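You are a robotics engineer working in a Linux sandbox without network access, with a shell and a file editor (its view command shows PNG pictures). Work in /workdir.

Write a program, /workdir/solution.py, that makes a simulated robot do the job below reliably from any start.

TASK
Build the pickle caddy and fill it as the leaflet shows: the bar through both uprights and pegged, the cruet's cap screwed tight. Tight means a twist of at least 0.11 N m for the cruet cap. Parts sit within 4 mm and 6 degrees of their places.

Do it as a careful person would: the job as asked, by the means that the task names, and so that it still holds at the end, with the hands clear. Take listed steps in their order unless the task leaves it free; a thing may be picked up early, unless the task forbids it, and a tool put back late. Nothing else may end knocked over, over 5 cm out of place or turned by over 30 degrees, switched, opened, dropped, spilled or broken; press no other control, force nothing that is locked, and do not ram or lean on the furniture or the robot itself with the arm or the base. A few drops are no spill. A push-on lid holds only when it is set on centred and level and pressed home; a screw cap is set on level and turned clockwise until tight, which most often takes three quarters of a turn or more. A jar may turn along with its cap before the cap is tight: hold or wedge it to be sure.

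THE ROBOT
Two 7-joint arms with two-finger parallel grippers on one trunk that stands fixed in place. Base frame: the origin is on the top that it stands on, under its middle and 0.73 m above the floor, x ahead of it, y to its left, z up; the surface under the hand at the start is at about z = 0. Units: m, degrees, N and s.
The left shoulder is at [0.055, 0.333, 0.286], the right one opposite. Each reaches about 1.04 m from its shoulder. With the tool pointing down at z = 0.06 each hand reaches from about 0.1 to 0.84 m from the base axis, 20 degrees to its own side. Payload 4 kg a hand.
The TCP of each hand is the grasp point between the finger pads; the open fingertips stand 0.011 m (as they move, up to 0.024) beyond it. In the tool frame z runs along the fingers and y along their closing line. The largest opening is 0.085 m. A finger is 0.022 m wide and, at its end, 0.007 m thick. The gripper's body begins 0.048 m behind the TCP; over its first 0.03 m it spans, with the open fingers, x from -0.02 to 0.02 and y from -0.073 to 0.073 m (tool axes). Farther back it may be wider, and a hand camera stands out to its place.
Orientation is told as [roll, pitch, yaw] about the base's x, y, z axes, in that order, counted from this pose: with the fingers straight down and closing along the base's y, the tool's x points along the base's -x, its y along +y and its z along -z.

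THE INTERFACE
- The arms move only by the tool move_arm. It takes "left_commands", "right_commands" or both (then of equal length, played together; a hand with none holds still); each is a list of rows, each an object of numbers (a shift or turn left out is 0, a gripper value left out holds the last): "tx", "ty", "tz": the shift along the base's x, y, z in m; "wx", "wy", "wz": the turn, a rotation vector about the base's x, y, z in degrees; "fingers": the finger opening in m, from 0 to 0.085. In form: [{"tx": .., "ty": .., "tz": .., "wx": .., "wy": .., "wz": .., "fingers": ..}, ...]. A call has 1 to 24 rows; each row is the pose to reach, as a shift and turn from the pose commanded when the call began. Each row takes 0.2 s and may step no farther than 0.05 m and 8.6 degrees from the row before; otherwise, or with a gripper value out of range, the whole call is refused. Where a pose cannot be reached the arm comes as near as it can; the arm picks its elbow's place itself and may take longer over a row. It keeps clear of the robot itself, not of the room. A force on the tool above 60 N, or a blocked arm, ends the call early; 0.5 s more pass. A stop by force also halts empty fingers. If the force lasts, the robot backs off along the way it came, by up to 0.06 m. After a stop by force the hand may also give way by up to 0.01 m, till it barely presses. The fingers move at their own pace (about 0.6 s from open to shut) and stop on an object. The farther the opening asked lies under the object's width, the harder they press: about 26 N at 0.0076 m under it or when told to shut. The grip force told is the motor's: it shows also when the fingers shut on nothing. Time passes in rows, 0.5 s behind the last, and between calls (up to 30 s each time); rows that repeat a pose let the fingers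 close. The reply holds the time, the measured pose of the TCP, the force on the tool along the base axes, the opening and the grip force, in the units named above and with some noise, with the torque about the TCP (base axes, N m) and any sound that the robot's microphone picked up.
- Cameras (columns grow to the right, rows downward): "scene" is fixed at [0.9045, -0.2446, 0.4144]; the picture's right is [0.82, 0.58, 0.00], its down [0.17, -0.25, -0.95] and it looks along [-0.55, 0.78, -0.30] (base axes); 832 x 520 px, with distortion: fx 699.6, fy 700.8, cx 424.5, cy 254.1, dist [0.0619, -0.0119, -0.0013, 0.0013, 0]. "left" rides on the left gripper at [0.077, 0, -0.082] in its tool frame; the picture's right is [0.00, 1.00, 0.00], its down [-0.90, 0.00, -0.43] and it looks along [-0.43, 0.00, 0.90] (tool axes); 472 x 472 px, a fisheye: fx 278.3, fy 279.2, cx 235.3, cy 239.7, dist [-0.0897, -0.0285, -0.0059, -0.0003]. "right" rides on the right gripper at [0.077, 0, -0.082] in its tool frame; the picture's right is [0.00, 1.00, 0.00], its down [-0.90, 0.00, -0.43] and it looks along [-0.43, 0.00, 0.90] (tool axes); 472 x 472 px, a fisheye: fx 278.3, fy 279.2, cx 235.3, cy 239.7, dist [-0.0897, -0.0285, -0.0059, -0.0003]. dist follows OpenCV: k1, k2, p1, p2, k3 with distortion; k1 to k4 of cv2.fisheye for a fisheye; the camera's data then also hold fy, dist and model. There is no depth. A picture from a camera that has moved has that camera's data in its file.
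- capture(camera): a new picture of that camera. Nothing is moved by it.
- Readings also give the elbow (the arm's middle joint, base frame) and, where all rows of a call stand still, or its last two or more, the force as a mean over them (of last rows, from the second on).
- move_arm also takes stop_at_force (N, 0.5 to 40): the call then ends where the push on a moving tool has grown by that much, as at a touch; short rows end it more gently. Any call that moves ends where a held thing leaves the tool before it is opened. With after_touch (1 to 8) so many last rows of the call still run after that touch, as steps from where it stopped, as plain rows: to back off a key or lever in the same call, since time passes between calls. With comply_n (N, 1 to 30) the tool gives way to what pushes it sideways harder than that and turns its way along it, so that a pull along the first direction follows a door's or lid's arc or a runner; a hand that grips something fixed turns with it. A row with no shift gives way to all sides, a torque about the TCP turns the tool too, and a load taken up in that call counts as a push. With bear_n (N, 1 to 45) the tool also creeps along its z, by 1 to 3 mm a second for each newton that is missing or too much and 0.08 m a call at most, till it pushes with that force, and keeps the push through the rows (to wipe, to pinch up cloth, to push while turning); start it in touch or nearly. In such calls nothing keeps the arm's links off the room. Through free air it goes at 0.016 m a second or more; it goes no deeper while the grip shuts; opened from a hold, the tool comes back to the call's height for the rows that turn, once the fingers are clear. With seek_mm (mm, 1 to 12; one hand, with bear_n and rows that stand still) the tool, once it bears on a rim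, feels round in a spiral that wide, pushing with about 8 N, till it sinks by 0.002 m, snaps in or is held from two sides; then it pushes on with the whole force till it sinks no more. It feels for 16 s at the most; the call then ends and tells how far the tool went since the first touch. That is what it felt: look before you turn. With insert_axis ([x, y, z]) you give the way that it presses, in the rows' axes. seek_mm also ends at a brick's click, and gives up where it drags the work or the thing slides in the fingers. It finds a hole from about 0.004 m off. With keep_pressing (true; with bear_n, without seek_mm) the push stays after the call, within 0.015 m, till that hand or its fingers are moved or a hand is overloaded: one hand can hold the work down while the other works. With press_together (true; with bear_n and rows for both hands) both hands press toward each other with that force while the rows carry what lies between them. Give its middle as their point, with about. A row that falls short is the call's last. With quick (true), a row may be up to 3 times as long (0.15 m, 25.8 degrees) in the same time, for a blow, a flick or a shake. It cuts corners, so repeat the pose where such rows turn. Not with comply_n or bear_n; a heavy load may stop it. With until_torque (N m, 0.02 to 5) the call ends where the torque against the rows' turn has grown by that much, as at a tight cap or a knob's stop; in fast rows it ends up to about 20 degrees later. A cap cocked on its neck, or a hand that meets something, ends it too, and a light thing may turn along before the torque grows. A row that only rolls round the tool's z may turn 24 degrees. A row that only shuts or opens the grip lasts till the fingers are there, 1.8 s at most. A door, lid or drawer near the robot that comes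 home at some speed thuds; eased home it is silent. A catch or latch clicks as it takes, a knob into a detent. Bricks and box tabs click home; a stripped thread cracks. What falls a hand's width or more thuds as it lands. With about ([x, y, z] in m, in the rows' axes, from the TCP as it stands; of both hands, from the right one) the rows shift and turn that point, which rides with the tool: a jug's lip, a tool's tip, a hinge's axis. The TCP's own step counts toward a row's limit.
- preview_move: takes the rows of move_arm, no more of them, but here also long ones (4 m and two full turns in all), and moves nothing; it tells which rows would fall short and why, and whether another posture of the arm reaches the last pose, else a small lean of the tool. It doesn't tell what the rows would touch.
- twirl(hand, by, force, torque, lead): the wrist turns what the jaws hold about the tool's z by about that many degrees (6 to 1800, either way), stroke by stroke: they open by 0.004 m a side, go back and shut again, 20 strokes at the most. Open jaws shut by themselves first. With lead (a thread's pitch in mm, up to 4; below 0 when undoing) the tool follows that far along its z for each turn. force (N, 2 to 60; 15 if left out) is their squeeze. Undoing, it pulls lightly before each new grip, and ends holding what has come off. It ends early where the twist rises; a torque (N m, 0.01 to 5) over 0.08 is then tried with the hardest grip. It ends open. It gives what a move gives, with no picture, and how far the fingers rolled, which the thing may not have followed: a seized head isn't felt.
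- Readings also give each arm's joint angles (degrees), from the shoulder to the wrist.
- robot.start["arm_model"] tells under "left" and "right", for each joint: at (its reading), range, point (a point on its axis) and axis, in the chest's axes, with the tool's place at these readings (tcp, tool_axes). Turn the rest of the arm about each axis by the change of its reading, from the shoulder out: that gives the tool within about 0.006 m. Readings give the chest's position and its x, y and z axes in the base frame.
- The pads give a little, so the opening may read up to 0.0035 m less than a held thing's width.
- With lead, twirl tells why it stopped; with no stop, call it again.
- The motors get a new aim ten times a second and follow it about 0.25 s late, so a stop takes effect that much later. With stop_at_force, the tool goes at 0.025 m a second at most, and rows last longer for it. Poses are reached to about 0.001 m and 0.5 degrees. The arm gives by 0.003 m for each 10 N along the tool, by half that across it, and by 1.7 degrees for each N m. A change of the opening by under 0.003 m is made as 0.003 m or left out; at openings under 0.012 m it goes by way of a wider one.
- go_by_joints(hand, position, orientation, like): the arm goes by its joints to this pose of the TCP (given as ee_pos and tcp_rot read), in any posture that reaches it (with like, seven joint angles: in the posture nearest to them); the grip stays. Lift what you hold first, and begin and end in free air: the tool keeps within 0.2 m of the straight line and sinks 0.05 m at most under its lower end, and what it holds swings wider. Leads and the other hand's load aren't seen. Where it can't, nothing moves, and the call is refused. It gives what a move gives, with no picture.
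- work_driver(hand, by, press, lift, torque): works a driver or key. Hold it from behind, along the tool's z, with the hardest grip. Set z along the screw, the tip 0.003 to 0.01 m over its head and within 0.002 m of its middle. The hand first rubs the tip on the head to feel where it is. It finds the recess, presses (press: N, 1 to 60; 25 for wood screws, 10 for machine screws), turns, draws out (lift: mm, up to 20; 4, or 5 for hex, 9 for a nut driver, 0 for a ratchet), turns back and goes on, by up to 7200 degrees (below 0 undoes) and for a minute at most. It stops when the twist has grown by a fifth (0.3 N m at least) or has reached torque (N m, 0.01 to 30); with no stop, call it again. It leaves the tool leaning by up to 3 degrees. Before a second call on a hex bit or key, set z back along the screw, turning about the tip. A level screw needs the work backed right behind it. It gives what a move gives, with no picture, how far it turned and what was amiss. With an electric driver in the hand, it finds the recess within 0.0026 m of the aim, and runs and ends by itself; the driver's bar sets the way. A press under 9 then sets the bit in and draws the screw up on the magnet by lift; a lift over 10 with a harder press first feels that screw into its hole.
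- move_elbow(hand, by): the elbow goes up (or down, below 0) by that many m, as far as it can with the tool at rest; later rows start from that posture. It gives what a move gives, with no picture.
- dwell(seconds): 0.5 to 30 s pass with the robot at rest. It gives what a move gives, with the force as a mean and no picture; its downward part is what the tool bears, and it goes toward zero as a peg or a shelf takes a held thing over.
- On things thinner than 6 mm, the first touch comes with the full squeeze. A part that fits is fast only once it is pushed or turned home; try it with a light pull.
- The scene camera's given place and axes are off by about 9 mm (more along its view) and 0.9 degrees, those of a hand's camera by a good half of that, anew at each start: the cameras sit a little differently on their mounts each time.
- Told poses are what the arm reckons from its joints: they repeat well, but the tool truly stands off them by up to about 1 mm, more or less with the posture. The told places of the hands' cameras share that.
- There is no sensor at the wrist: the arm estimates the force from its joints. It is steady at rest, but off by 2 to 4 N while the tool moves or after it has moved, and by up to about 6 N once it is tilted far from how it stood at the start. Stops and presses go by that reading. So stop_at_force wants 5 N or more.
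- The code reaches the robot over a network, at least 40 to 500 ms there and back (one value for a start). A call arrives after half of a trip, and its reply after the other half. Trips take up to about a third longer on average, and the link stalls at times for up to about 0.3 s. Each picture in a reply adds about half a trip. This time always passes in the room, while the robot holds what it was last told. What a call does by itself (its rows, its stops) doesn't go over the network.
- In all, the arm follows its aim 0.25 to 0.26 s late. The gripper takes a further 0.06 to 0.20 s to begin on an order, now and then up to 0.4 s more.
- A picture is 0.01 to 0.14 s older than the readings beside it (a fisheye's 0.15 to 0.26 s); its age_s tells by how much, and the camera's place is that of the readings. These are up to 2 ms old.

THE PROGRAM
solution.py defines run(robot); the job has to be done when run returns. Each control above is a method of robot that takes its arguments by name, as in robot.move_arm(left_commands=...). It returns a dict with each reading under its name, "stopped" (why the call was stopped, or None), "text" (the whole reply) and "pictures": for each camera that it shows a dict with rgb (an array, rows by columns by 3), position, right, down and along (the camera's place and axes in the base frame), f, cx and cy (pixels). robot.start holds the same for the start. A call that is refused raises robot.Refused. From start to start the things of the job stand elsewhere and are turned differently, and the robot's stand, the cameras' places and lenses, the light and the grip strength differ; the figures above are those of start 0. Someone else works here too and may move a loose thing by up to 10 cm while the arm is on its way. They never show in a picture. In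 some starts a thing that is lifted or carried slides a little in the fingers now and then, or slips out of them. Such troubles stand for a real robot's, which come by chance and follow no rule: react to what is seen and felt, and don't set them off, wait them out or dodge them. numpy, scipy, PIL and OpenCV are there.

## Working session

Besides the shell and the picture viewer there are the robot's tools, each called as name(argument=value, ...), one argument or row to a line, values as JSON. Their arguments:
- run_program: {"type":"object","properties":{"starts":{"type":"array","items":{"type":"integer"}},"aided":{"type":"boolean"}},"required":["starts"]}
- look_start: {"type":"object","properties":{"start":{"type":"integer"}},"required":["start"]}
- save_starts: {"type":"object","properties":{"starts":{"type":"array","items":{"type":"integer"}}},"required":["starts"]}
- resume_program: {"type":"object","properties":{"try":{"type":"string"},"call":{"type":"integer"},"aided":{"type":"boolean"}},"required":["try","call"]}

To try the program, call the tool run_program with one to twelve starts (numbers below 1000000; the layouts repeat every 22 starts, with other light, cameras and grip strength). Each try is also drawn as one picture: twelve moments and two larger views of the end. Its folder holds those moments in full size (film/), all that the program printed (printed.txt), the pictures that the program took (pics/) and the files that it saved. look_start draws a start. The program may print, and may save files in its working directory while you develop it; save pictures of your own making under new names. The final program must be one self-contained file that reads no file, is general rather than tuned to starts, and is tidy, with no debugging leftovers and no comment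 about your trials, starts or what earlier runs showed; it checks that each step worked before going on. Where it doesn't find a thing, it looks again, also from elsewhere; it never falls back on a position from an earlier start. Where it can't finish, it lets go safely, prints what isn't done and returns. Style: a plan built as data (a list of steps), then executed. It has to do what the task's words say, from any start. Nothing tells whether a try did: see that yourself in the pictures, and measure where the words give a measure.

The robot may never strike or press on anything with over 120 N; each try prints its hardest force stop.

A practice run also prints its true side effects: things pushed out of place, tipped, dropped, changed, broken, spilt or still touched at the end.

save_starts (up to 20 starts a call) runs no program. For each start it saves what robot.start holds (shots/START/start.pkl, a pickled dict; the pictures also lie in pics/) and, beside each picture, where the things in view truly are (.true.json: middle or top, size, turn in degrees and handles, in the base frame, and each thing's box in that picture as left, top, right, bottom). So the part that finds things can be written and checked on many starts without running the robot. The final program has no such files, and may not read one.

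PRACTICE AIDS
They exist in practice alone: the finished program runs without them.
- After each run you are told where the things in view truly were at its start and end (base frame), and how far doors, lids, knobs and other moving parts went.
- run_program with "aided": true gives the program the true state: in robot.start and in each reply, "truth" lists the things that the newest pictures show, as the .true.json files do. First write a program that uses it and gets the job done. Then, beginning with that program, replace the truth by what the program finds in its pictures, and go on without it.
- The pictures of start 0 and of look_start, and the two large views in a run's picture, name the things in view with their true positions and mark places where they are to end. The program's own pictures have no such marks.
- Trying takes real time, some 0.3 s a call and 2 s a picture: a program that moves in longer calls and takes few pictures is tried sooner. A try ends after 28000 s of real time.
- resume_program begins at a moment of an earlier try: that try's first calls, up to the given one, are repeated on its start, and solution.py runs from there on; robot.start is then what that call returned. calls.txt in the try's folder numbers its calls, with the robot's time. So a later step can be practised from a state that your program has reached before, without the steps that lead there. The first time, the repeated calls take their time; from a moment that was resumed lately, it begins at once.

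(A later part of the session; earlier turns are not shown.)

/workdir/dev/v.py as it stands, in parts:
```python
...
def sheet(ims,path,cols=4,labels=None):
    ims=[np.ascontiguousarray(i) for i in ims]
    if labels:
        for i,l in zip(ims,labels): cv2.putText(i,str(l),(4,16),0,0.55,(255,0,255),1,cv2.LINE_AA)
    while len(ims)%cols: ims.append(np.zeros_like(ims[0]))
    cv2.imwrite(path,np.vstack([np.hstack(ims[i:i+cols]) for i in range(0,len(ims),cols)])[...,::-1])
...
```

```bash
cd /workdir
mkdir -p src; cat > src/10_geometry.py <<'E'
"""Builds the pickle caddy with the left arm and fills it as its leaflet shows.

The parts are found by fitting their known shapes to pictures of the hand camera. The job is
the list PLAN at the end of this file; each step is planned, carried out and checked in turn.
Lengths are in metres and angles in radians, but for tables that say otherwise.
"""
import itertools
from dataclasses import dataclass, field

import cv2
import numpy as np
from scipy.spatial.transform import Rotation

MM = 0.001
DEG = np.pi / 180
X, Y, Z = np.eye(3)


class Trouble(Exception):
    """An attempt at a step did not work out."""


# ---------------------------------------------------------------- geometry

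def norm(v):
    return np.linalg.norm(v, axis=-1)


def unit(v):
    v = np.asarray(v, float)
    return v / np.maximum(norm(v)[..., None], 1e-12)


def turn(vector):
    return Rotation.from_rotvec(vector).as_matrix()


def turn_vector(rotation):
    return Rotation.from_matrix(rotation).as_rotvec()


def swing(a, b):
    """The smallest rotation that takes direction a to direction b."""
    axis = np.cross(a, b)
    if norm(axis) < 1e-9:
        axis = np.cross(a, X if abs(a[0]) < 0.9 else Y)
    return turn(unit(axis) * angle_between(a, b))


def angle_between(a, b):
    return np.arctan2(norm(np.cross(a, b)), np.dot(a, b))


def wrap(angle):
    return (angle + np.pi) % (2 * np.pi) - np.pi


def frame(position=(0, 0, 0), rotation=None):
    pose = np.eye(4)
    pose[:3, 3] = position
    if rotation is not None:
        pose[:3, :3] = rotation
    return pose


def inverse(pose):
    return frame(-pose[:3, 3] @ pose[:3, :3], pose[:3, :3].T)


def carry(pose, points):
    """Points given in the pose's axes, told in the outer axes."""
    return points @ pose[:3, :3].T + pose[:3, 3]


def local(pose, points):
    """Points given in the outer axes, told in the pose's axes."""
    return (points - pose[:3, 3]) @ pose[:3, :3]


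def shifted(pose, shift):
    return frame(pose[:3, 3] + shift, pose[:3, :3])


def turned(pose, rotation, about):
    return frame(about + rotation @ (pose[:3, 3] - about), rotation @ pose[:3, :3])


def heading(direction):
    return np.arctan2(direction[1], direction[0])


def level(angle):
    return np.array([np.cos(angle), np.sin(angle), 0.0])


def tilt_of(pose):
    return angle_between(pose[:3, 2], Z)


def spread(low, high, step):
    """Evenly spaced middles of the pieces into which low..high is cut."""
    count = max(1, int(np.ceil((high - low) / step)))
    return low + (np.arange(count) + 0.5) * (high - low) / count


# ---------------------------------------------------------------- solids

class Solid:
    """A shape with a bounding box (low, high), a signed distance, skin points and edges."""
    low = high = skin = None
    round = False

    @property
    def middle(self):
        return (self.low + self.high) / 2

    @property
    def radius(self):
        return norm(self.high - self.low) / 2

    def cuts(self, starts, directions, near, far, depth=0.15 * MM):
        """Which rays pass through the solid between the distances near and far."""
        with np.errstate(divide="ignore", invalid="ignore"):
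            a, b = (self.low - starts) / directions, (self.high - starts) / directions
        enter = np.maximum(np.nanmax(np.minimum(a, b), axis=1), near)
        leave = np.minimum(np.nanmin(np.maximum(a, b), axis=1), far)
        hit = leave > enter
        if hit.any():
            steps = enter[hit, None] + (leave - enter)[hit, None] * spread(0, 1, 1 / 24)
            points = starts[hit, None] + steps[..., None] * directions[hit, None]
            hit[hit] = self.distance(points).min(axis=1) < -depth
        return hit


class Lathe(Solid):
    """A solid of revolution about z; its profile (radius, height in mm) runs from foot to top."""
    round = True
    CELL, BORDER = 0.25 * MM, 10 * MM

    def __init__(self, profile):
        self.profile = np.array(profile, float) * MM
        radius, height = self.profile.max(axis=0)
        self.low, self.high = np.array([-radius, -radius, 0]), np.array([radius, radius, height])
        runs = np.diff(self.profile, axis=0)
        self.normals = unit(np.c_[runs[:, 1], -runs[:, 0]])
        self.table = self._distance_table(radius, height)
        rings = [a + t * run for a, run in zip(self.profile, runs)
                 for t in np.r_[0, spread(0, 1, 5 * MM / norm(run))]]
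        self.skin = np.vstack([self._ring(r, z, 5 * MM)[0] for r, z in rings])

    def _distance_table(self, radius, height):
        r, z = np.meshgrid(np.arange(0, radius + self.BORDER, self.CELL),
                           np.arange(-self.BORDER, height + self.BORDER, self.CELL), indexing="ij")
        grid = np.stack([r, z], axis=-1)
        nearest, inside = np.full(r.shape, np.inf), np.zeros(r.shape, bool)
        for a, b in zip(self.profile, self.profile[1:]):
            t = np.clip((grid - a) @ (b - a) / ((b - a) @ (b - a)), 0, 1)
            nearest = np.minimum(nearest, norm(grid - a - t[..., None] * (b - a)))
            if a[1] != b[1]:
                crossing = a[0] + (z - a[1]) * (b[0] - a[0]) / (b[1] - a[1])
                inside ^= ((a[1] > z) != (b[1] > z)) & (r < crossing)
        return np.where(inside, -nearest, nearest)

    @staticmethod
    def _ring(r, z, step):
        angles = spread(0, 2 * np.pi, min(step / max(r, MM), 30 * DEG))
        outward = np.c_[np.cos(angles), np.sin(angles), 0 * angles]
        return r * outward + z * Z, outward

    def distance(self, points):
        r = np.hypot(points[..., 0], points[..., 1]) / self.CELL
        z = (points[..., 2] + self.BORDER) / self.CELL
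        i, j = np.minimum(r, self.table.shape[0] - 1), np.clip(z, 0, self.table.shape[1] - 1)
        beyond = np.hypot(r - i, z - j) * self.CELL
        near = self.table[np.rint(i).astype(int), np.rint(j).astype(int)]
        return np.where(beyond > 0, np.maximum(near + 0.7 * beyond, beyond + self.BORDER * 0.9), near)

    def edges(self, eye, step):
        """Points and tangents of the rims and outlines that face the eye."""
        points, tangents = [], []
        for (r, z), before, after in zip(self.profile[1:-1], self.normals, self.normals[1:]):
            if before[0] * after[1] - before[1] * after[0] <= 0:
                continue
            ring, outward = self._ring(r, z, step)
            sight = np.c_[np.sum((eye - ring) * outward, axis=1), eye[2] - ring[:, 2]]
            first, second = sight @ before > 0, sight @ after > 0
            keep = (first | second) if before @ after < 0.6 else (first != second)
            points.append(ring[keep])
            tangents.append(np.cross(Z, outward[keep]))
        for a, b, (out, up) in zip(self.profile, self.profile[1:], self.normals):
            grazing = (a[0] - up * (eye[2] - a[1]) / max(out, 1e-6)) / max(norm(eye[:2]), 1e-6)
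            if out < 0.1 or abs(grazing) >= 1:
                continue
            along = a + spread(0, 1, step / norm(b - a))[:, None] * (b - a)
            for side in (-1, 1):
                outward = level(heading(eye) + side * np.arccos(grazing))
                points.append(along[:, :1] * outward + along[:, 1:] * Z)
                tangents.append(np.tile(unit((b - a)[0] * outward + (b - a)[1] * Z), (len(along), 1)))
        return np.vstack(points), np.vstack(tangents)


def box_distance(points, low, high):
    gap = np.maximum(low - points, points - high)
    return np.sqrt(np.square(np.maximum(gap, 0)).sum(axis=-1)) + np.minimum(gap.max(axis=-1), 0)


class Blocks(Solid):
    """Boxes (x0, x1, y0, y1, z0, z1) less box holes and upright bores (x, y, r, floor), in mm."""

    def __init__(self, boxes, holes=(), bores=(), outlined=True):
        self.boxes = [np.reshape(b, (3, 2)).T * MM for b in boxes]
        self.holes = [np.reshape(b, (3, 2)).T * MM for b in holes]
        self.bores = np.reshape(bores, (-1, 4)) * MM
        self.low = np.min([b[0] for b in self.boxes], axis=0)
        self.high = np.max([b[1] for b in self.boxes], axis=0)
        if outlined:
            self.lines = self._outer_edges()
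            self.skin = self._skin()

    def distance(self, points):
        d = np.min([box_distance(points, *b) for b in self.boxes], axis=0)
        for hole in self.holes:
            d = np.maximum(d, -box_distance(points, *hole))
        for x, y, r, floor in self.bores:
            wall = r - np.hypot(points[..., 0] - x, points[..., 1] - y)
            d = np.maximum(d, np.minimum(wall, points[..., 2] - floor))
        return d

    def _outer_edges(self):
        points, tangents = [], []
        holes = [np.clip(hole, self.low, self.high) for hole in self.holes]
        for box, axis, i, j in itertools.product(self.boxes + holes, range(3), (0, 1), (0, 1)):
            u, v = (axis + 1) % 3, (axis + 2) % 3
            line = np.zeros((len(spread(*box[:, axis], MM)), 3))
            line[:, axis], line[:, u], line[:, v] = spread(*box[:, axis], MM), box[i, u], box[j, v]
            filled = sum(self.distance(line + 0.2 * MM * (a * np.eye(3)[u] + b * np.eye(3)[v])) < 0
                         for a in (-1, 1) for b in (-1, 1))
            points.append(line[filled == 1])
            tangents.append(np.tile(np.eye(3)[axis], (len(points[-1]), 1)))
        for x, y, r, _ in self.bores:
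            ring, outward = Lathe._ring(r, self.high[2], MM)
            points.append(ring + (x, y, 0))
            tangents.append(np.cross(Z, outward))
        return np.vstack(points), np.vstack(tangents)

    def _skin(self):
        step = max(4 * MM, self.radius / 14)
        points = [self.lines[0][::int(step / MM)]]
        for box, axis, side in itertools.product(self.boxes, range(3), (0, 1)):
            ticks = [box[side:side + 1, k] if k == axis else spread(*box[:, k], step) for k in range(3)]
            face = np.array(list(itertools.product(*ticks)))
            points.append(face[np.abs(self.distance(face)) < 1e-6])
        return np.vstack(points)

    def edges(self, eye, step):
        every = max(1, int(round(step / MM)))
        return self.lines[0][every // 2::every], self.lines[1][every // 2::every]


E
cat > src/20_parts.py <<'E'
# ---------------------------------------------------------------- the parts (sizes in mm)

BOARD_TOP = 12 * MM
WELLS = {"cruet": (-36, 35, 23.6, 8), "shaker": (36, 35, 17.6, 8),
         "white crock": (-36, -35, 28.6, 8), "blue crock": (36, -35, 28.6, 8)}
SLOT_X, PEG_X, WINDOW_Z = 88, 100, 126

BASE = Blocks([(-105, 105, -75, 75, 0, 24)],
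              [(x - 5.4, x + 5.4, -18.4, 18.4, 5, 30) for x in (-SLOT_X, SLOT_X)], list(WELLS.values()))
UPRIGHT = Blocks([(-5, 5, -28, 28, 18, 146), (-5, 5, -18, 18, 0, 18)],
                 [(-9, 9, -9, 9, WINDOW_Z - 9, WINDOW_Z + 9)])
PEG = Blocks([(-3.5, 3.5, -12, 12, 22, 52), (-3.5, 3.5, -3.5, 3.5, 0, 22)])
BAR = Blocks([(-125, 125, -8, 8, -8, 8)], [(x - 4.1, x + 4.1, -4.1, 4.1, -12, 12) for x in (-PEG_X, PEG_X)])
CROCK = Lathe([(0, 0), (28, 0), (28, 52), (24.5, 52), (24.5, 30), (0, 30)])
LID = Lathe([(0, 0), (24, 0), (24, 5), (28, 5), (28, 8), (7.5, 13), (7.5, 26), (0, 26)])
CRUET = Lathe([(0, 0), (23, 0), (23, 51), (14, 62), (11, 62), (11, 74), (0, 74)])
CAP = Lathe([(0, 10), (12, 10), (12, 0), (16, 0), (16, 14), (12, 19), (4, 21), (3, 28), (0, 28)])
SHAKER = Lathe([(0, 0), (17, 0), (17, 77), (15, 80), (0, 80)])
BOARD = Blocks([(-150, 150, -360, 360, 0, 12)])
UPRIGHT_RACK = Blocks([(-11, 11, -24, 24, 0, 16)], [(-5.6, 5.6, -18.6, 18.6, -1, 30)])
PEG_RACK = Blocks([(-11, 11, -11, 11, 0, 18)], [(-4.2, 4.2, -4.2, 4.2, -1, 30)])


@dataclass(eq=False)
class Thing:
    """Something in the room, with the pose at which it is believed to be."""
    name: str
    solid: Solid
    paint: str = None
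    pose: np.ndarray = None

    @property
    def centre(self):
        return carry(self.pose, self.solid.middle)

    def distance(self, points):
        return self.solid.distance(local(self.pose, points))

    def at(self, pose):
        return Thing(self.name, self.solid, self.paint, pose)


PARTS = {"base": (BASE, "wood"), "upright 1": (UPRIGHT, "wood"), "upright 2": (UPRIGHT, "wood"),
         "bar": (BAR, "teak"), "shaker": (SHAKER, "yellow"), "cruet": (CRUET, "brown"),
         "blue crock": (CROCK, "blue"), "blue lid": (LID, "blue"),
         "white crock": (CROCK, "white"), "white lid": (LID, "white"),
         "peg 1": (PEG, "red"), "peg 2": (PEG, "red"), "cap": (CAP, "red")}


# ---------------------------------------------------------------- the hand (tool axes, mm)

def fingertip(opening):
    """How far the fingertips stand beyond the TCP."""
    return np.sqrt((57 * MM) ** 2 - (opening / 2 - 4.9 * MM) ** 2) - 32.3 * MM


def hand_boxes(opening):
    """The hand as boxes: first the two pads and the two fingers, then links, body and cameras."""
    half, tip = opening / 2 / MM, fingertip(opening) / MM
    knuckle_y, knuckle_z = np.interp(half, (0, 25, 42.5), (63, 69, 69)), np.interp(half, (0, 42.5), (-63, -92))
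    one_side = [(-11, 11, half, half + 7, tip - 38, tip), (-11, 11, half + 7, half + 13, tip - 38, tip - 5),
                (-15, 15, half + 1, half + 20, tip - 45, tip - 36), (-15, 15, half + 1, half + 33, tip - 54, tip - 42)]
    for t in (0.17, 0.5, 0.83):
        z = tip - 50 + t * (knuckle_z - tip + 50)
        outer = half + 33 + min(1, t + 0.17) * (knuckle_y - half - 33)
        inner = max(0, half + 1 - (t + 0.17) * half * 1.1)
        one_side.append((-19, 19, inner, max(outer, half + 33), z - 9, z + 9))
    both = [b for x0, x1, y0, y1, z0, z1 in one_side for b in ((x0, x1, y0, y1, z0, z1), (x0, x1, -y1, -y0, z0, z1))]
    return both + [(-17, 17, -30, 30, -100, -48), (-36, 36, -38, 38, -165, -98), (-56, -30, -20, 20, -122, -82),
                   (62, 98, -14, 14, -118, -82), (35, 76, -46, 46, -168, -130), (-44, 44, -44, 44, -330, -165)]


E
cat > build.sh <<'E'
#!/bin/bash
# build.sh [extra files...]: src modules, then extras, into solution.py
cd /workdir; cat src/[0-9]*.py "$@" > solution.py
E
chmod +x build.sh
python3 -c "
import sys; sys.path.insert(0,'dev')
from v import *
o=[];lab=[]
for s,i in [(1,3),(2,7),(3,4),(4,2),(6,7),(7,6),(9,4),(10,5),(11,3),(12,2),(13,1),(17,4)]:
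    o.append(pickle.load(open(f'runs/007_start{s}/log.pkl','rb'))['log'][i]['pic']['rgb'][:380]); lab.append((s,i))
sheet(o,'pics/a.png',4,lab)
"
```

```text
(no output)
```

View /workdir/pics/a.png

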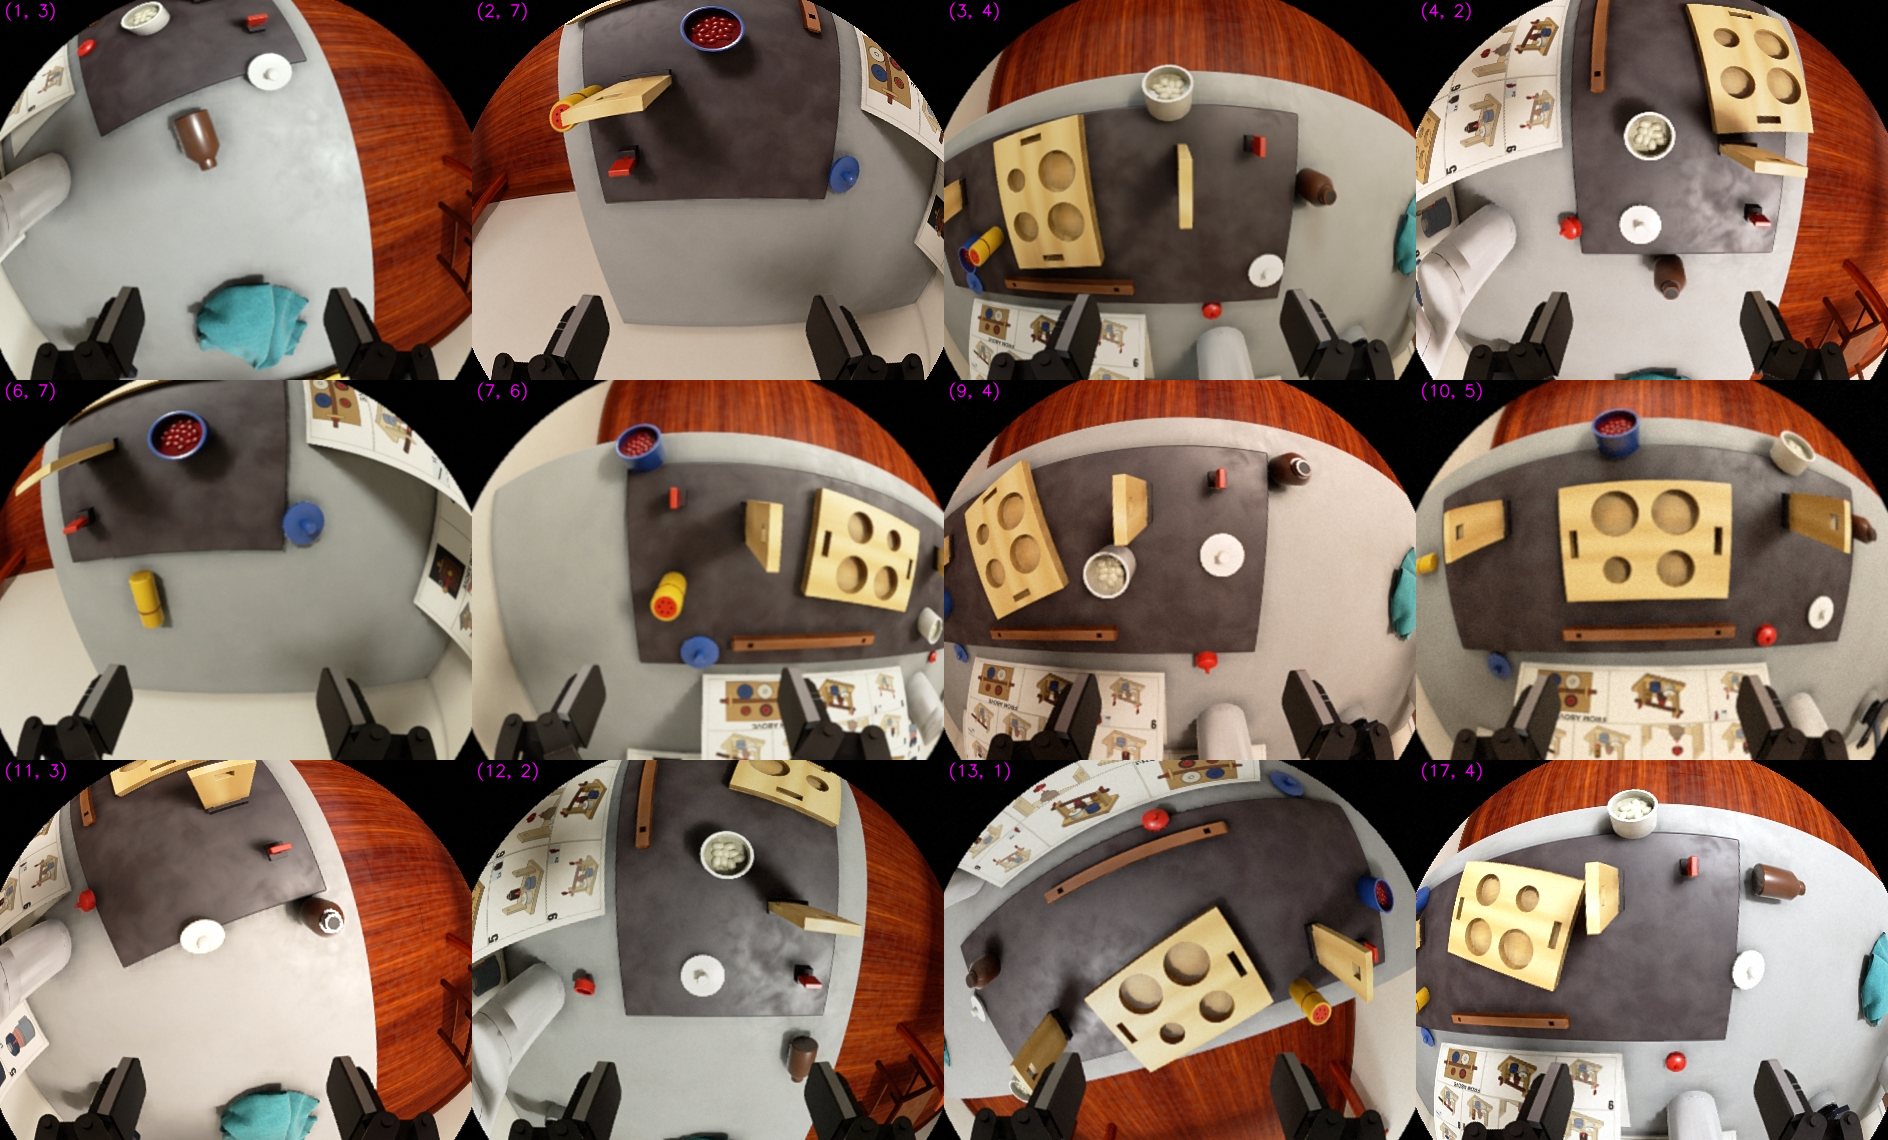

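```bash
cd /workdir; cat > src/30_views.py <<'E'
# ---------------------------------------------------------------- pictures

def ramp(value, zero, one):
    return np.clip((value - zero) / (one - zero), 0, 1)


def band(value, a, b, c, d):
    return ramp(value, a, b) * ramp(value, d, c)


PAINTS = {
    "red": lambda hue, sat, light: band(hue, -22, -12, 9, 14) * ramp(sat, 0.35, 0.55) * ramp(light, 0.12, 0.25),
    "brown": lambda hue, sat, light: band(hue, 2, 9, 28, 36) * ramp(sat, 0.2, 0.36) * band(light, 0.04, 0.1, 0.75, 0.95),
    "teak": lambda hue, sat, light: band(hue, 8, 14, 30, 35) * ramp(sat, 0.28, 0.42) * ramp(light, 0.15, 0.3),
    "wood": lambda hue, sat, light: band(hue, 24, 31, 62, 72) * band(sat, 0.1, 0.2, 0.74, 0.86) * ramp(light, 0.2, 0.35),
    "yellow": lambda hue, sat, light: band(hue, 28, 36, 60, 70) * ramp(sat, 0.58, 0.72) * ramp(light, 0.15, 0.3),
    "blue": lambda hue, sat, light: band(hue, -165, -152, -122, -108) * ramp(sat, 0.25, 0.42) * ramp(light, 0.05, 0.12),
    "white": lambda hue, sat, light: ramp(sat, 0.3, 0.2) * ramp(light, 0.45, 0.8),
    "black": lambda hue, sat, light: ramp(sat, 0.45, 0.3) * ramp(light, 0.75, 0.55),
}


class Mount:
    """How the hand camera truly sits, against where it is told to sit."""

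    def __init__(self):
        self.offset = np.eye(4)


class View:
    """One picture of the hand camera."""

    def __init__(self, picture, tool, opening, mount):
        axes = Rotation.from_matrix(np.array([picture["right"], picture["down"], picture["along"]]).T)
        self.told, self.mount, self.tool = frame(picture["position"], axes.as_matrix()), mount, tool
        self.focal = np.array([picture["f"], picture["fy"]])
        self.middle = np.array([picture["cx"], picture["cy"]])
        self.lens = np.r_[1, picture["dist"]]
        self.hand = Thing("hand", Blocks(hand_boxes(opening)[:-5], outlined=False), pose=tool)
        self.rgb = np.asarray(picture["rgb"], np.uint8)
        smooth = cv2.GaussianBlur(self.rgb.astype(np.float32), (0, 0), 0.7)
        smooth = smooth / self._table_colour(smooth)
        hue, sat, light = cv2.split(cv2.cvtColor(smooth, cv2.COLOR_RGB2HSV))
        self.tones = (hue + 180) % 360 - 180, sat, light
        red, green, blue = cv2.split(np.sqrt(smooth + 0.05))
        self.shades = cv2.merge([(red + green + blue) / 3, 0.8 * (red - green), 0.6 * (green - blue)])
        self._paints = {}

    @staticmethod
    def _table_colour(image):
        pixels = image[:image.shape[0] * 2 // 3:3, ::3].reshape(-1, 3)
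        top = pixels.max(axis=1)
        grey = pixels[(top - pixels.min(axis=1) < 0.2 * top) & (top > 110) & (top < 250)]
        if len(grey) < 100:
            return np.full(3, 200, np.float32)
        cast = np.median(grey / grey.mean(axis=1, keepdims=True), axis=0)
        return (cast * max(160, np.percentile(grey.mean(axis=1), 65))).astype(np.float32)

    @property
    def pose(self):
        return self.told @ self.mount.offset

    @property
    def eye(self):
        return self.pose[:3, 3]

    def paint(self, name):
        """For each pixel, how well its colour suits that paint."""
        if name not in self._paints:
            self._paints[name] = PAINTS[name](*self.tones).astype(np.float32)
        return self._paints[name]

    def _bend(self, angle):
        return angle * np.polynomial.polynomial.polyval(angle * angle, self.lens)

    def lens_pixels(self, seen):
        off_axis = np.maximum(np.hypot(seen[..., 0], seen[..., 1]), 1e-9)
        angle = np.arctan2(off_axis, seen[..., 2])
        bent = self._bend(np.minimum(angle, 1.15)) + np.maximum(angle - 1.15, 0)
        return seen[..., :2] * (bent / off_axis)[..., None] * self.focal + self.middle

    def pixels(self, points):
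        return self.lens_pixels(local(self.pose, points))

    def rays(self, pixels):
        flat = (np.asarray(pixels, float) - self.middle) / self.focal
        angles = np.linspace(0, 1.15, 200)
        angle = np.interp(norm(flat), self._bend(angles), angles)[..., None]
        return np.concatenate([unit(flat) * np.sin(angle), np.cos(angle)], axis=-1) @ self.pose[:3, :3].T

    def on_level(self, pixels, height):
        rays = self.rays(pixels)
        return self.eye + rays * ((height - self.eye[2]) / np.minimum(rays[..., 2:], -0.05))

    def shows(self, pixels):
        size = np.array(self.rgb.shape[1::-1])
        return np.all((pixels > 4) & (pixels < size - 5), axis=-1) & (norm((pixels - self.middle) / self.focal) < 0.88)

    def hidden(self, points, things, margin=0.0):
        """Which points lie behind one of the things, or within the margin of doing so."""
        result = np.zeros(len(points), bool)
        for thing in things:
            starts, eye = local(thing.pose, points), local(thing.pose, self.eye)
            result |= thing.solid.cuts(starts, unit(eye - starts), MM + 2 * margin, norm(eye - starts), 0.15 * MM - margin)
        return result


def sample(image, pixels):
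    """The image's values at an array of pixel positions."""
    flat = np.asarray(pixels, np.float32).reshape(-1, pixels.shape[-2], 2)
    values = cv2.remap(image, flat, None, cv2.INTER_LINEAR, borderMode=cv2.BORDER_REPLICATE)
    return values.reshape(pixels.shape[:-1] + image.shape[2:])


E
cat > dev/load.py <<'E'
import glob,pickle,sys,json,time,os
sys.path.insert(0,'/workdir/dev')
from v import sheet,grid
exec(''.join(open(f).read() for f in sorted(glob.glob('/workdir/src/[0-9]*.py'))))
def tool_of(r,side='left'):
    return frame(r[side+'_ee_pos'],Rotation.from_euler('xyz',r[side+'_tcp_rot'],degrees=True).as_matrix()@np.diag([-1.,1,-1]))
TN={'caddy base':'base','white pickle crock':'white crock','blue pickle crock':'blue crock','soy cruet':'cruet','chilli shaker':'shaker','caddy upright':'upright','locking peg':'peg','carrying bar':'bar','white crock lid':'white lid','blue crock lid':'blue lid','cruet cap':'cap','pickle caddy leaflet':'leaflet','black board':'board'}
def truths(lists):
    T={}
    for L in lists:
        for t in L or []:
            if t['name'] in TN: T[(TN[t['name']],round(t['centre'][1],1) if TN[t['name']] in('upright','peg') else 0)]=t
    out={}
    for (n,_),t in sorted(T.items()):
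        if n in('upright','peg'): n=n+(' 2' if n+' 1' in out else ' 1')
        out[n]=t
    return out
def true_thing(n,t):
    s,p=PARTS[n]; R=turn(Z*t['yaw']*DEG)
    return Thing(n,s,p,frame(np.array(t['centre'])-R@s.middle,R))
def survey_data(s):
    d=pickle.load(open(glob.glob(f'/workdir/runs/007_start{s}/log.pkl')[0],'rb')); m=Mount()
    V=[View(l['pic'],tool_of(l['read']),l['read']['left_opening'],m) for l in d['log']]
    return V,m,truths([d['start']['truth']]+[l['truth'] for l in d['log']])
SURV=[1,2,3,4,6,7,9,10,11,12,13,17]
E
cat > dev/t1.py <<'E'
exec(open('/workdir/dev/load.py').read())
S={}
for s in SURV:
    V,m,T=survey_data(s)
    th=[true_thing(n,t) for n,t in T.items() if n in PARTS and t['tilt']==0]
    for v in V:
        for t in th:
            c=v.pixels(t.centre)
            if not v.shows(c) or v.hidden(t.centre[None],[v.hand]+[o for o in th if o is not t],0.004)[0]: continue
            P=v.pixels(carry(t.pose,t.solid.skin)); mask=np.zeros(v.rgb.shape[:2],np.uint8); cv2.fillConvexPoly(mask,cv2.convexHull(P.astype(np.int32)),1)
            mask=cv2.erode(mask,np.ones((7,7)))>0
            H=np.stack([x[mask] for x in v.tones],1)
            if t.paint not in('white',): H=H[H[:,1]>0.22]
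            if t.paint=='blue': H=H[H[:,0]<-60]
            if len(H)>20: S.setdefault(t.name.rstrip(' 12'),[]).append(np.r_[np.percentile(H,[15,50,85],axis=0).T.ravel()])
for k,a in S.items():
    a=np.array(a); 
    print('%-12s'%k,len(a),' | '.join('%s lo %.2f med %.2f/%.2f/%.2f hi %.2f'%(n,np.percentile(a[:,3*i],10),*np.percentile(a[:,3*i+1],[3,50,97]),np.percentile(a[:,3*i+2],90)) for i,n in enumerate('HSV')))
E
python3 dev/t1.py
```

```text
bar          102 H lo 14.43 med 18.35/22.69/24.58 hi 25.44 | S lo 0.33 med 0.33/0.64/0.76 hi 0.87 | V lo 0.24 med 0.32/0.61/0.98 hi 0.97
base         104 H lo 27.97 med 29.41/42.64/46.95 hi 49.39 | S lo 0.25 med 0.31/0.37/0.45 hi 0.70 | V lo 0.41 med 0.54/1.13/1.33 hi 1.32
blue crock   69 H lo -139.31 med -137.85/-133.00/-125.02 hi -93.15 | S lo 0.34 med 0.43/0.69/0.81 hi 0.82 | V lo 0.13 med 0.24/0.49/0.71 hi 0.90
blue lid     43 H lo -138.04 med -137.18/-136.12/-132.96 hi -131.12 | S lo 0.41 med 0.48/0.57/0.63 hi 0.70 | V lo 0.40 med 0.46/0.70/0.98 hi 0.99
cap          54 H lo 1.38 med 2.64/4.32/5.44 hi 6.05 | S lo 0.46 med 0.61/0.80/0.85 hi 0.93 | V lo 0.37 med 0.45/0.98/1.13 hi 1.23
peg          93 H lo 0.43 med 0.20/5.37/11.35 hi 7.81 | S lo 0.31 med 0.41/0.76/0.95 hi 0.96 | V lo 0.27 med 0.39/0.74/1.15 hi 1.19
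upright      145 H lo 29.96 med 34.21/36.53/44.28 hi 46.02 | S lo 0.28 med 0.32/0.53/0.67 hi 0.70 | V lo 0.45 med 0.65/0.84/1.30 hi 1.32
white crock  68 H lo 4.26 med 34.12/43.50/49.93 hi 62.06 | S lo 0.02 med 0.06/0.14/0.23 hi 0.29 | V lo 0.45 med 0.66/0.84/1.01 hi 1.18
cruet        48 H lo 11.29 med 16.22/18.72/21.84 hi 24.21 | S lo 0.32 med 0.41/0.58/0.70 hi 0.82 | V lo 0.12 med 0.25/0.34/0.51 hi 0.66
shaker       51 H lo 8.26 med 15.58/39.94/43.82 hi 45.91 | S lo 0.60 med 0.79/0.87/0.91 hi 0.94 | V lo 0.45 med 0.68/0.97/1.25 hi 1.29
white lid    42 H lo -153.19 med -150.99/-137.27/-97.38 hi 36.73 | S lo 0.02 med 0.02/0.05/0.08 hi 0.09 | V lo 0.78 med 1.12/1.23/1.42 hi 1.39
```

```bash
cd /workdir; python3 - <<'E'
import re
p='src/10_geometry.py'; s=open(p).read()
s=s.replace("""        with np.errstate(divide="ignore", invalid="ignore"):
            a, b = (self.low - starts) / directions, (self.high - starts) / directions
        enter = np.maximum(np.nanmax(np.minimum(a, b), axis=1), near)
        leave = np.minimum(np.nanmin(np.maximum(a, b), axis=1), far)
""","""        slopes = np.where(np.abs(directions) < 1e-9, 1e-9, directions)
        a, b = (self.low + depth - starts) / slopes, (self.high - depth - starts) / slopes
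        enter = np.maximum(np.minimum(a, b).max(axis=1), near)
        leave = np.minimum(np.maximum(a, b).min(axis=1), far)
""")
open(p,'w').write(s)
p='src/30_views.py'; s=open(p).read()
s=s.replace("""    "white": lambda hue, sat, light: ramp(sat, 0.3, 0.2) * ramp(light, 0.45, 0.8),
""","""    "cream": lambda hue, sat, light: band(hue, 10, 28, 65, 90) * band(sat, 0.03, 0.07, 0.26, 0.34) * ramp(light, 0.3, 0.5),
    "white": lambda hue, sat, light: ramp(sat, 0.18, 0.11) * ramp(light, 0.85, 1.2),
""")
s=s.replace("""        red, green, blue = cv2.split(np.sqrt(smooth + 0.05))
""","""        red, green, blue = cv2.split(smooth ** GAMMA)
""")
s=s.replace("class Mount:","GAMMA = 1.0\n\n\nclass Mount:")
s=s.replace("self.hand = Thing(\"hand\", Blocks(hand_boxes(opening)[:-5], outlined=False), pose=tool)",
"""boxes = hand_boxes(opening)
        self.hand = [Thing("hand", Blocks(part, outlined=False), pose=tool)
                     for part in (boxes[0:4:2], boxes[1:4:2], boxes[4:14:2], boxes[5:14:2], boxes[14:15])]""")
open(p,'w').write(s)
p='src/20_parts.py'; s=open(p).read()
s=s.replace('"white crock": (CROCK, "white")','"white crock": (CROCK, "cream")')
open(p,'w').write(s)
E
cat > src/35_fit.py <<'E'
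# ---------------------------------------------------------------- fitting shapes to pictures

class Outline:
    """The edges of a thing that one view should show."""

    def __init__(self, view, thing, others=()):
        self.view, self.thing = view, thing
        eye = local(thing.pose, view.eye)
        pixel = norm(eye - thing.solid.middle) / view.focal[0]
        points, tangents = thing.solid.edges(eye, max(MM, 2 * pixel, thing.solid.radius / 70))
        for things, margin in (([], 0), ([thing], 0), (view.hand, 1.2 * MM), (others, 0.5 * MM + pixel)):
            placed = carry(thing.pose, points)
            keep = ~view.hidden(placed, things, margin) if things else view.shows(view.pixels(placed))
            points, tangents = points[keep], tangents[keep]
        sight = unit(points - eye)
        across = np.cross(tangents, sight)
        keep = norm(across) > 0.25
        self.points, sight, across = points[keep], sight[keep], unit(across[keep])
        ahead, behind = (thing.solid.cuts(self.points + side * 1.5 * pixel * across, sight, -1, 1) for side in (1, -1))
        self.rim = ahead != behind
        self.outward = np.where((ahead & ~behind)[:, None], -across, across)

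    def __len__(self):
        return len(self.points)

    def search(self, reach):
        """Looks for each point's edge within so many pixels; keeps its place and how clear it is."""
        view, pose = self.view, self.thing.pose
        pixels = view.pixels(carry(pose, self.points))
        self.normals = unit(view.pixels(carry(pose, self.points + MM * self.outward)) - pixels)
        steps = np.arange(-reach - 3, reach + 3.1, 0.5)
        lines = pixels[:, None] + steps[:, None] * self.normals[:, None]
        beside = self.normals[:, None, ::-1] * (0.8, -0.8)
        shades = (sample(view.shades, lines + beside) + sample(view.shades, lines - beside)) / 2
        slope = norm(shades[:, 2:] - shades[:, :-2])
        strength = slope[:, 5:-5]
        peaks = (strength >= slope[:, 4:-6]) & (strength > slope[:, 6:-4])
        paint = sample(view.paint(self.thing.paint), lines)
        within, beyond = (paint[:, :-12] + paint[:, 2:-10]) / 2, (paint[:, 12:] + paint[:, 10:-2]) / 2
        suits = np.where(self.rim[:, None], within * (1 - 0.55 * beyond), 0.7 * np.maximum(within, beyond))
        clear = peaks * strength ** 2 / (strength ** 2 + 0.025 ** 2) * (0.2 + 0.8 * suits)
        favour = (0.6 + 0.4 * strength / (strength + 0.1)) * np.exp(-0.7 * (steps[6:-6] / reach) ** 2)
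        rows, best = np.arange(len(self)), np.argmax(clear * favour, axis=1)
        a, b, c = (slope[rows, best + 5 + k] for k in (-1, 0, 1))
        self.offsets = steps[best + 6] + 0.25 * np.clip((c - a) / np.maximum(2 * b - a - c, 1e-9), -2, 2)
        self.found = pixels + self.offsets[:, None] * self.normals
        self.clear = clear[rows, best]

    def equations(self, spread_px):
        """Weighted misses, and how they change with the thing's pose and with the camera's mount."""
        view, camera = self.view, self.view.pose
        placed = carry(self.thing.pose, self.points)
        seen = local(camera, placed)
        pixels = view.lens_pixels(seen)
        slopes = np.stack([np.sum((view.lens_pixels(seen + 1e-5 * axis) - pixels) * self.normals, axis=1) / 1e-5
                           for axis in (X, Y, Z)], axis=1)
        misses = np.sum((self.found - pixels) * self.normals, axis=1)
        weights = np.sqrt(self.clear / (1 + (misses / spread_px) ** 2) ** 2)
        outer = slopes @ camera[:3, :3].T
        by_thing = np.c_[outer, np.cross(placed - self.thing.centre, outer)]
        by_mount = -np.c_[slopes, np.cross(seen, slopes)]
        return weights * misses, weights[:, None] * by_thing, weights[:, None] * by_mount


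@dataclass
class Belief:
    """How far a thing may lie from a pose: shifts in mm and turns in degrees along the axes."""
    pose: np.ndarray
    shifts: tuple = (20, 20, 20)
    turns: tuple = (30, 30, 30)
    axes: np.ndarray = field(default_factory=lambda: np.eye(3))

    def equations(self, thing):
        gaps = np.r_[carry(self.pose, thing.solid.middle) - thing.centre,
                     turn_vector(self.pose[:3, :3] @ thing.pose[:3, :3].T)]
        rows = np.kron(np.eye(2), self.axes.T) / np.r_[np.multiply(self.shifts, MM), np.multiply(self.turns, DEG)][:, None]
        return rows @ gaps, rows


def fit(thing, views, belief=None, others=(), reaches=(6, 4, 2.5, 2), mount=None):
    """Moves the thing (and the mount, if given) till its edges lie on those in the views."""
    belief = belief or Belief(thing.pose)
    for number, reach in enumerate(reaches):
        if number == 0 or reaches[number - 1] > 2.6:
            outlines = [o for o in (Outline(view, thing, others) for view in views) if len(o) > 3]
        for outline in outlines:
            outline.search(reach)
        for _ in range(2):
            gaps, rows = belief.equations(thing)
            misses, slopes = [gaps], [np.c_[rows, np.zeros((6, 6))]]
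            for outline in outlines:
                miss, by_thing, by_mount = outline.equations(0.45 * reach)
                misses.append(miss)
                slopes.append(np.c_[by_thing, by_mount])
            if mount is not None:
                leeway = np.repeat([5 * MM, DEG], 3)
                misses.append(-np.r_[mount.offset[:3, 3], turn_vector(mount.offset[:3, :3])] / leeway)
                slopes.append(np.c_[np.zeros((6, 6)), np.diag(1 / leeway)])
            step = np.linalg.lstsq(np.vstack(slopes)[:, :6 if mount is None else 12], np.concatenate(misses), rcond=None)[0]
            thing.pose = shifted(turned(thing.pose, turn(step[3:6]), thing.centre), step[:3])
            if mount is not None:
                mount.offset = mount.offset @ frame(step[6:9], turn(step[9:]))
    return agreement(outlines)


def agreement(outlines):
    """The share of the outlines' points that lie on a fitting edge; inner edges count less."""
    met, total = 0.0, 8.0
    for outline in outlines:
        outline.search(2)
        weights = np.where(outline.rim, 1.0, 0.35)
        met += np.sum(weights * np.minimum(outline.clear / 0.55, 1) * np.exp(-(outline.offsets / 1.1) ** 2))
        total += weights.sum()
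    return met / total


E
cat >> dev/load.py <<'E'
def draw(v,things,box=None,scale=4,others=True,focus=None):
    im=cv2.resize(v.rgb,None,fx=scale,fy=scale,interpolation=cv2.INTER_CUBIC)
    for t in things:
        o=Outline(v,t,[x for x in things if x is not t] if others else [])
        if len(o):
            for p,r in zip(v.pixels(carry(t.pose,o.points)),o.rim): cv2.circle(im,tuple(np.rint((p+0.5)*scale-0.5).astype(int)),1,(0,255,0) if r else (0,255,255),-1)
    if box:
        c=v.pixels(things[0].centre if focus is None else focus)*scale; h=box*scale//2
        im=cv2.copyMakeBorder(im,2*h,2*h,2*h,2*h,0); c=np.clip(c,-h,472*scale+h).astype(int)+2*h
        im=im[c[1]-h:c[1]+h,c[0]-h:c[0]+h]
    return im
E
cat > dev/t2.py <<'E'
exec(open('/workdir/dev/load.py').read())
for GAMMA in (0.6,1.0,1.6,2.2):
  out=[]
  for s in SURV[:8]:
    V,m,T=survey_data(s)
    b=true_thing('base',T['base']); p0=b.pose.copy()
    oth=[true_thing(n,t) for n,t in T.items() if n in PARTS and t['tilt']==0 and n!='base']
    t0=time.time()
    sc=fit(b,V[8:]+[V[1],V[5]],Belief(p0,(20,20,0.01),(0.01,0.01,10)),oth,(14,10,7,5,3,2,2),m)
    O=[Outline(v,b,oth) for v in V[8:]]; r=[]
    for o in O:
        o.search(2); P=o.points*1000; top=P[:,2]>23.9
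        outer=top&((abs(P[:,0])>104.9)|(abs(P[:,1])>74.9))&o.rim
        dirs=o.outward@np.diag([1,1,0]); mmpp=norm(carry(b.pose,o.points)-o.view.eye)/278*1000
        row=[np.median((o.offsets*mmpp)[outer])]
        for x,y,rr,_ in WELLS.values():
            k=top&(abs(np.hypot(P[:,0]-x,P[:,1]-y)-rr)<0.1)&(o.clear>0.2); rad=unit(P[k,:2]-(x,y)); e=(o.offsets*mmpp)[k]*np.sign(np.sum(dirs[k,:2]*rad,1))
            row+=list(np.linalg.lstsq(np.c_[rad,np.ones(k.sum())],e,rcond=None)[0])
        for sx in (-1,1):
            for ax,c in ((0,sx*SLOT_X),(1,0)):
                e=[]
                for sg in(-1,1):
                    k=top&(abs(P[:,0]-sx*SLOT_X)<5.5)&(abs(P[:,1])<18.5)&(abs(P[:,ax]-c-sg*(5.4,18.4)[ax])<0.01)&(o.clear>0.2)
                    e.append(np.median((o.offsets*mmpp*np.sign(dirs[:,ax]))[k]) if k.any() else np.nan)
                row+=[(e[0]+e[1])/2,(e[1]-e[0])/2]
        row.append(np.sqrt(np.mean(o.offsets[top&(o.clear>0.3)]**2)))
        r.append(row)
    out.append(np.nanmean(r,0))
    if GAMMA==1.0: print(s,'%.2f'%sc,np.round(m.offset[:3,3]*1000,1),np.round(turn_vector(m.offset[:3,:3])/DEG,2),np.round((b.pose-p0)[:3,3]*1000,1),round(turn_vector(b.pose[:3,:3]@p0[:3,:3].T)[2]/DEG,2),'%.1fs'%(time.time()-t0))
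  np.set_printoptions(suppress=True,linewidth=200)
  print(GAMMA,np.round(np.mean(out,0),2))
E
python3 dev/t2.py 2>&1 | grep -v Warn
```

```text
0.6 [ 0.01  0.26  0.66 -0.16 -0.11  0.66 -0.16  0.24  0.04 -0.08 -0.1   0.09 -0.11 -0.12 -0.58 -0.23 -0.69  0.22 -0.57 -0.23 -0.67  0.44]
1 0.90 [-1.2 -2.5 -2.8] [-1.32  0.85 -0.42] [0.3 0.1 0. ] -0.02 0.6s
2 0.82 [ 1.9 -0.9 10.1] [-0.35 -0.46 -0.12] [0.6 0.4 0. ] 0.36 0.6s
3 0.93 [-5.9 -0.4 -3.1] [0.49 0.36 0.85] [ 0.7  0.2 -0. ] 0.45 0.6s
4 0.85 [ -2.4  -2.2 -12.9] [ 0.12 -0.06  0.2 ] [ 0.3 -0.6 -0. ] -0.36 0.6s
6 0.88 [6.1 1.6 0.4] [ 0.12 -0.22 -0.3 ] [0.7 1.1 0. ] 0.1 0.6s
7 0.86 [ 8.  -0.8 -8.3] [-0.41  0.11 -0.41] [-0.1  0.1 -0. ] -0.35 0.6s
9 0.91 [-6.4 -2.5 -1. ] [-0.83  0.34 -0.05] [-0.7  0.4 -0. ] 0.36 0.6s
10 0.88 [ 0.7 -3.9 -5.6] [-0.1   0.61 -0.25] [-0.8  1.3 -0. ] 0.54 0.6s
1.0 [-0.05  0.18  0.75  0.06 -0.05  0.74  0.05  0.17  0.01  0.1  -0.05  0.06  0.08 -0.23 -0.31 -0.16 -0.41  0.3  -0.31 -0.17 -0.39  0.38]
1.6 [-0.11  0.08  0.86  0.29  0.01  0.84  0.28  0.07 -0.02  0.32 -0.    0.    0.3  -0.38 -0.04 -0.11 -0.1   0.42 -0.04 -0.1  -0.12  0.43]
2.2 [-0.12 -0.03  0.94  0.47  0.05  0.93  0.46 -0.03 -0.08  0.49  0.04 -0.06  0.48 -0.56  0.15 -0.07  0.08  0.54  0.14 -0.05  0.11  0.53]
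```

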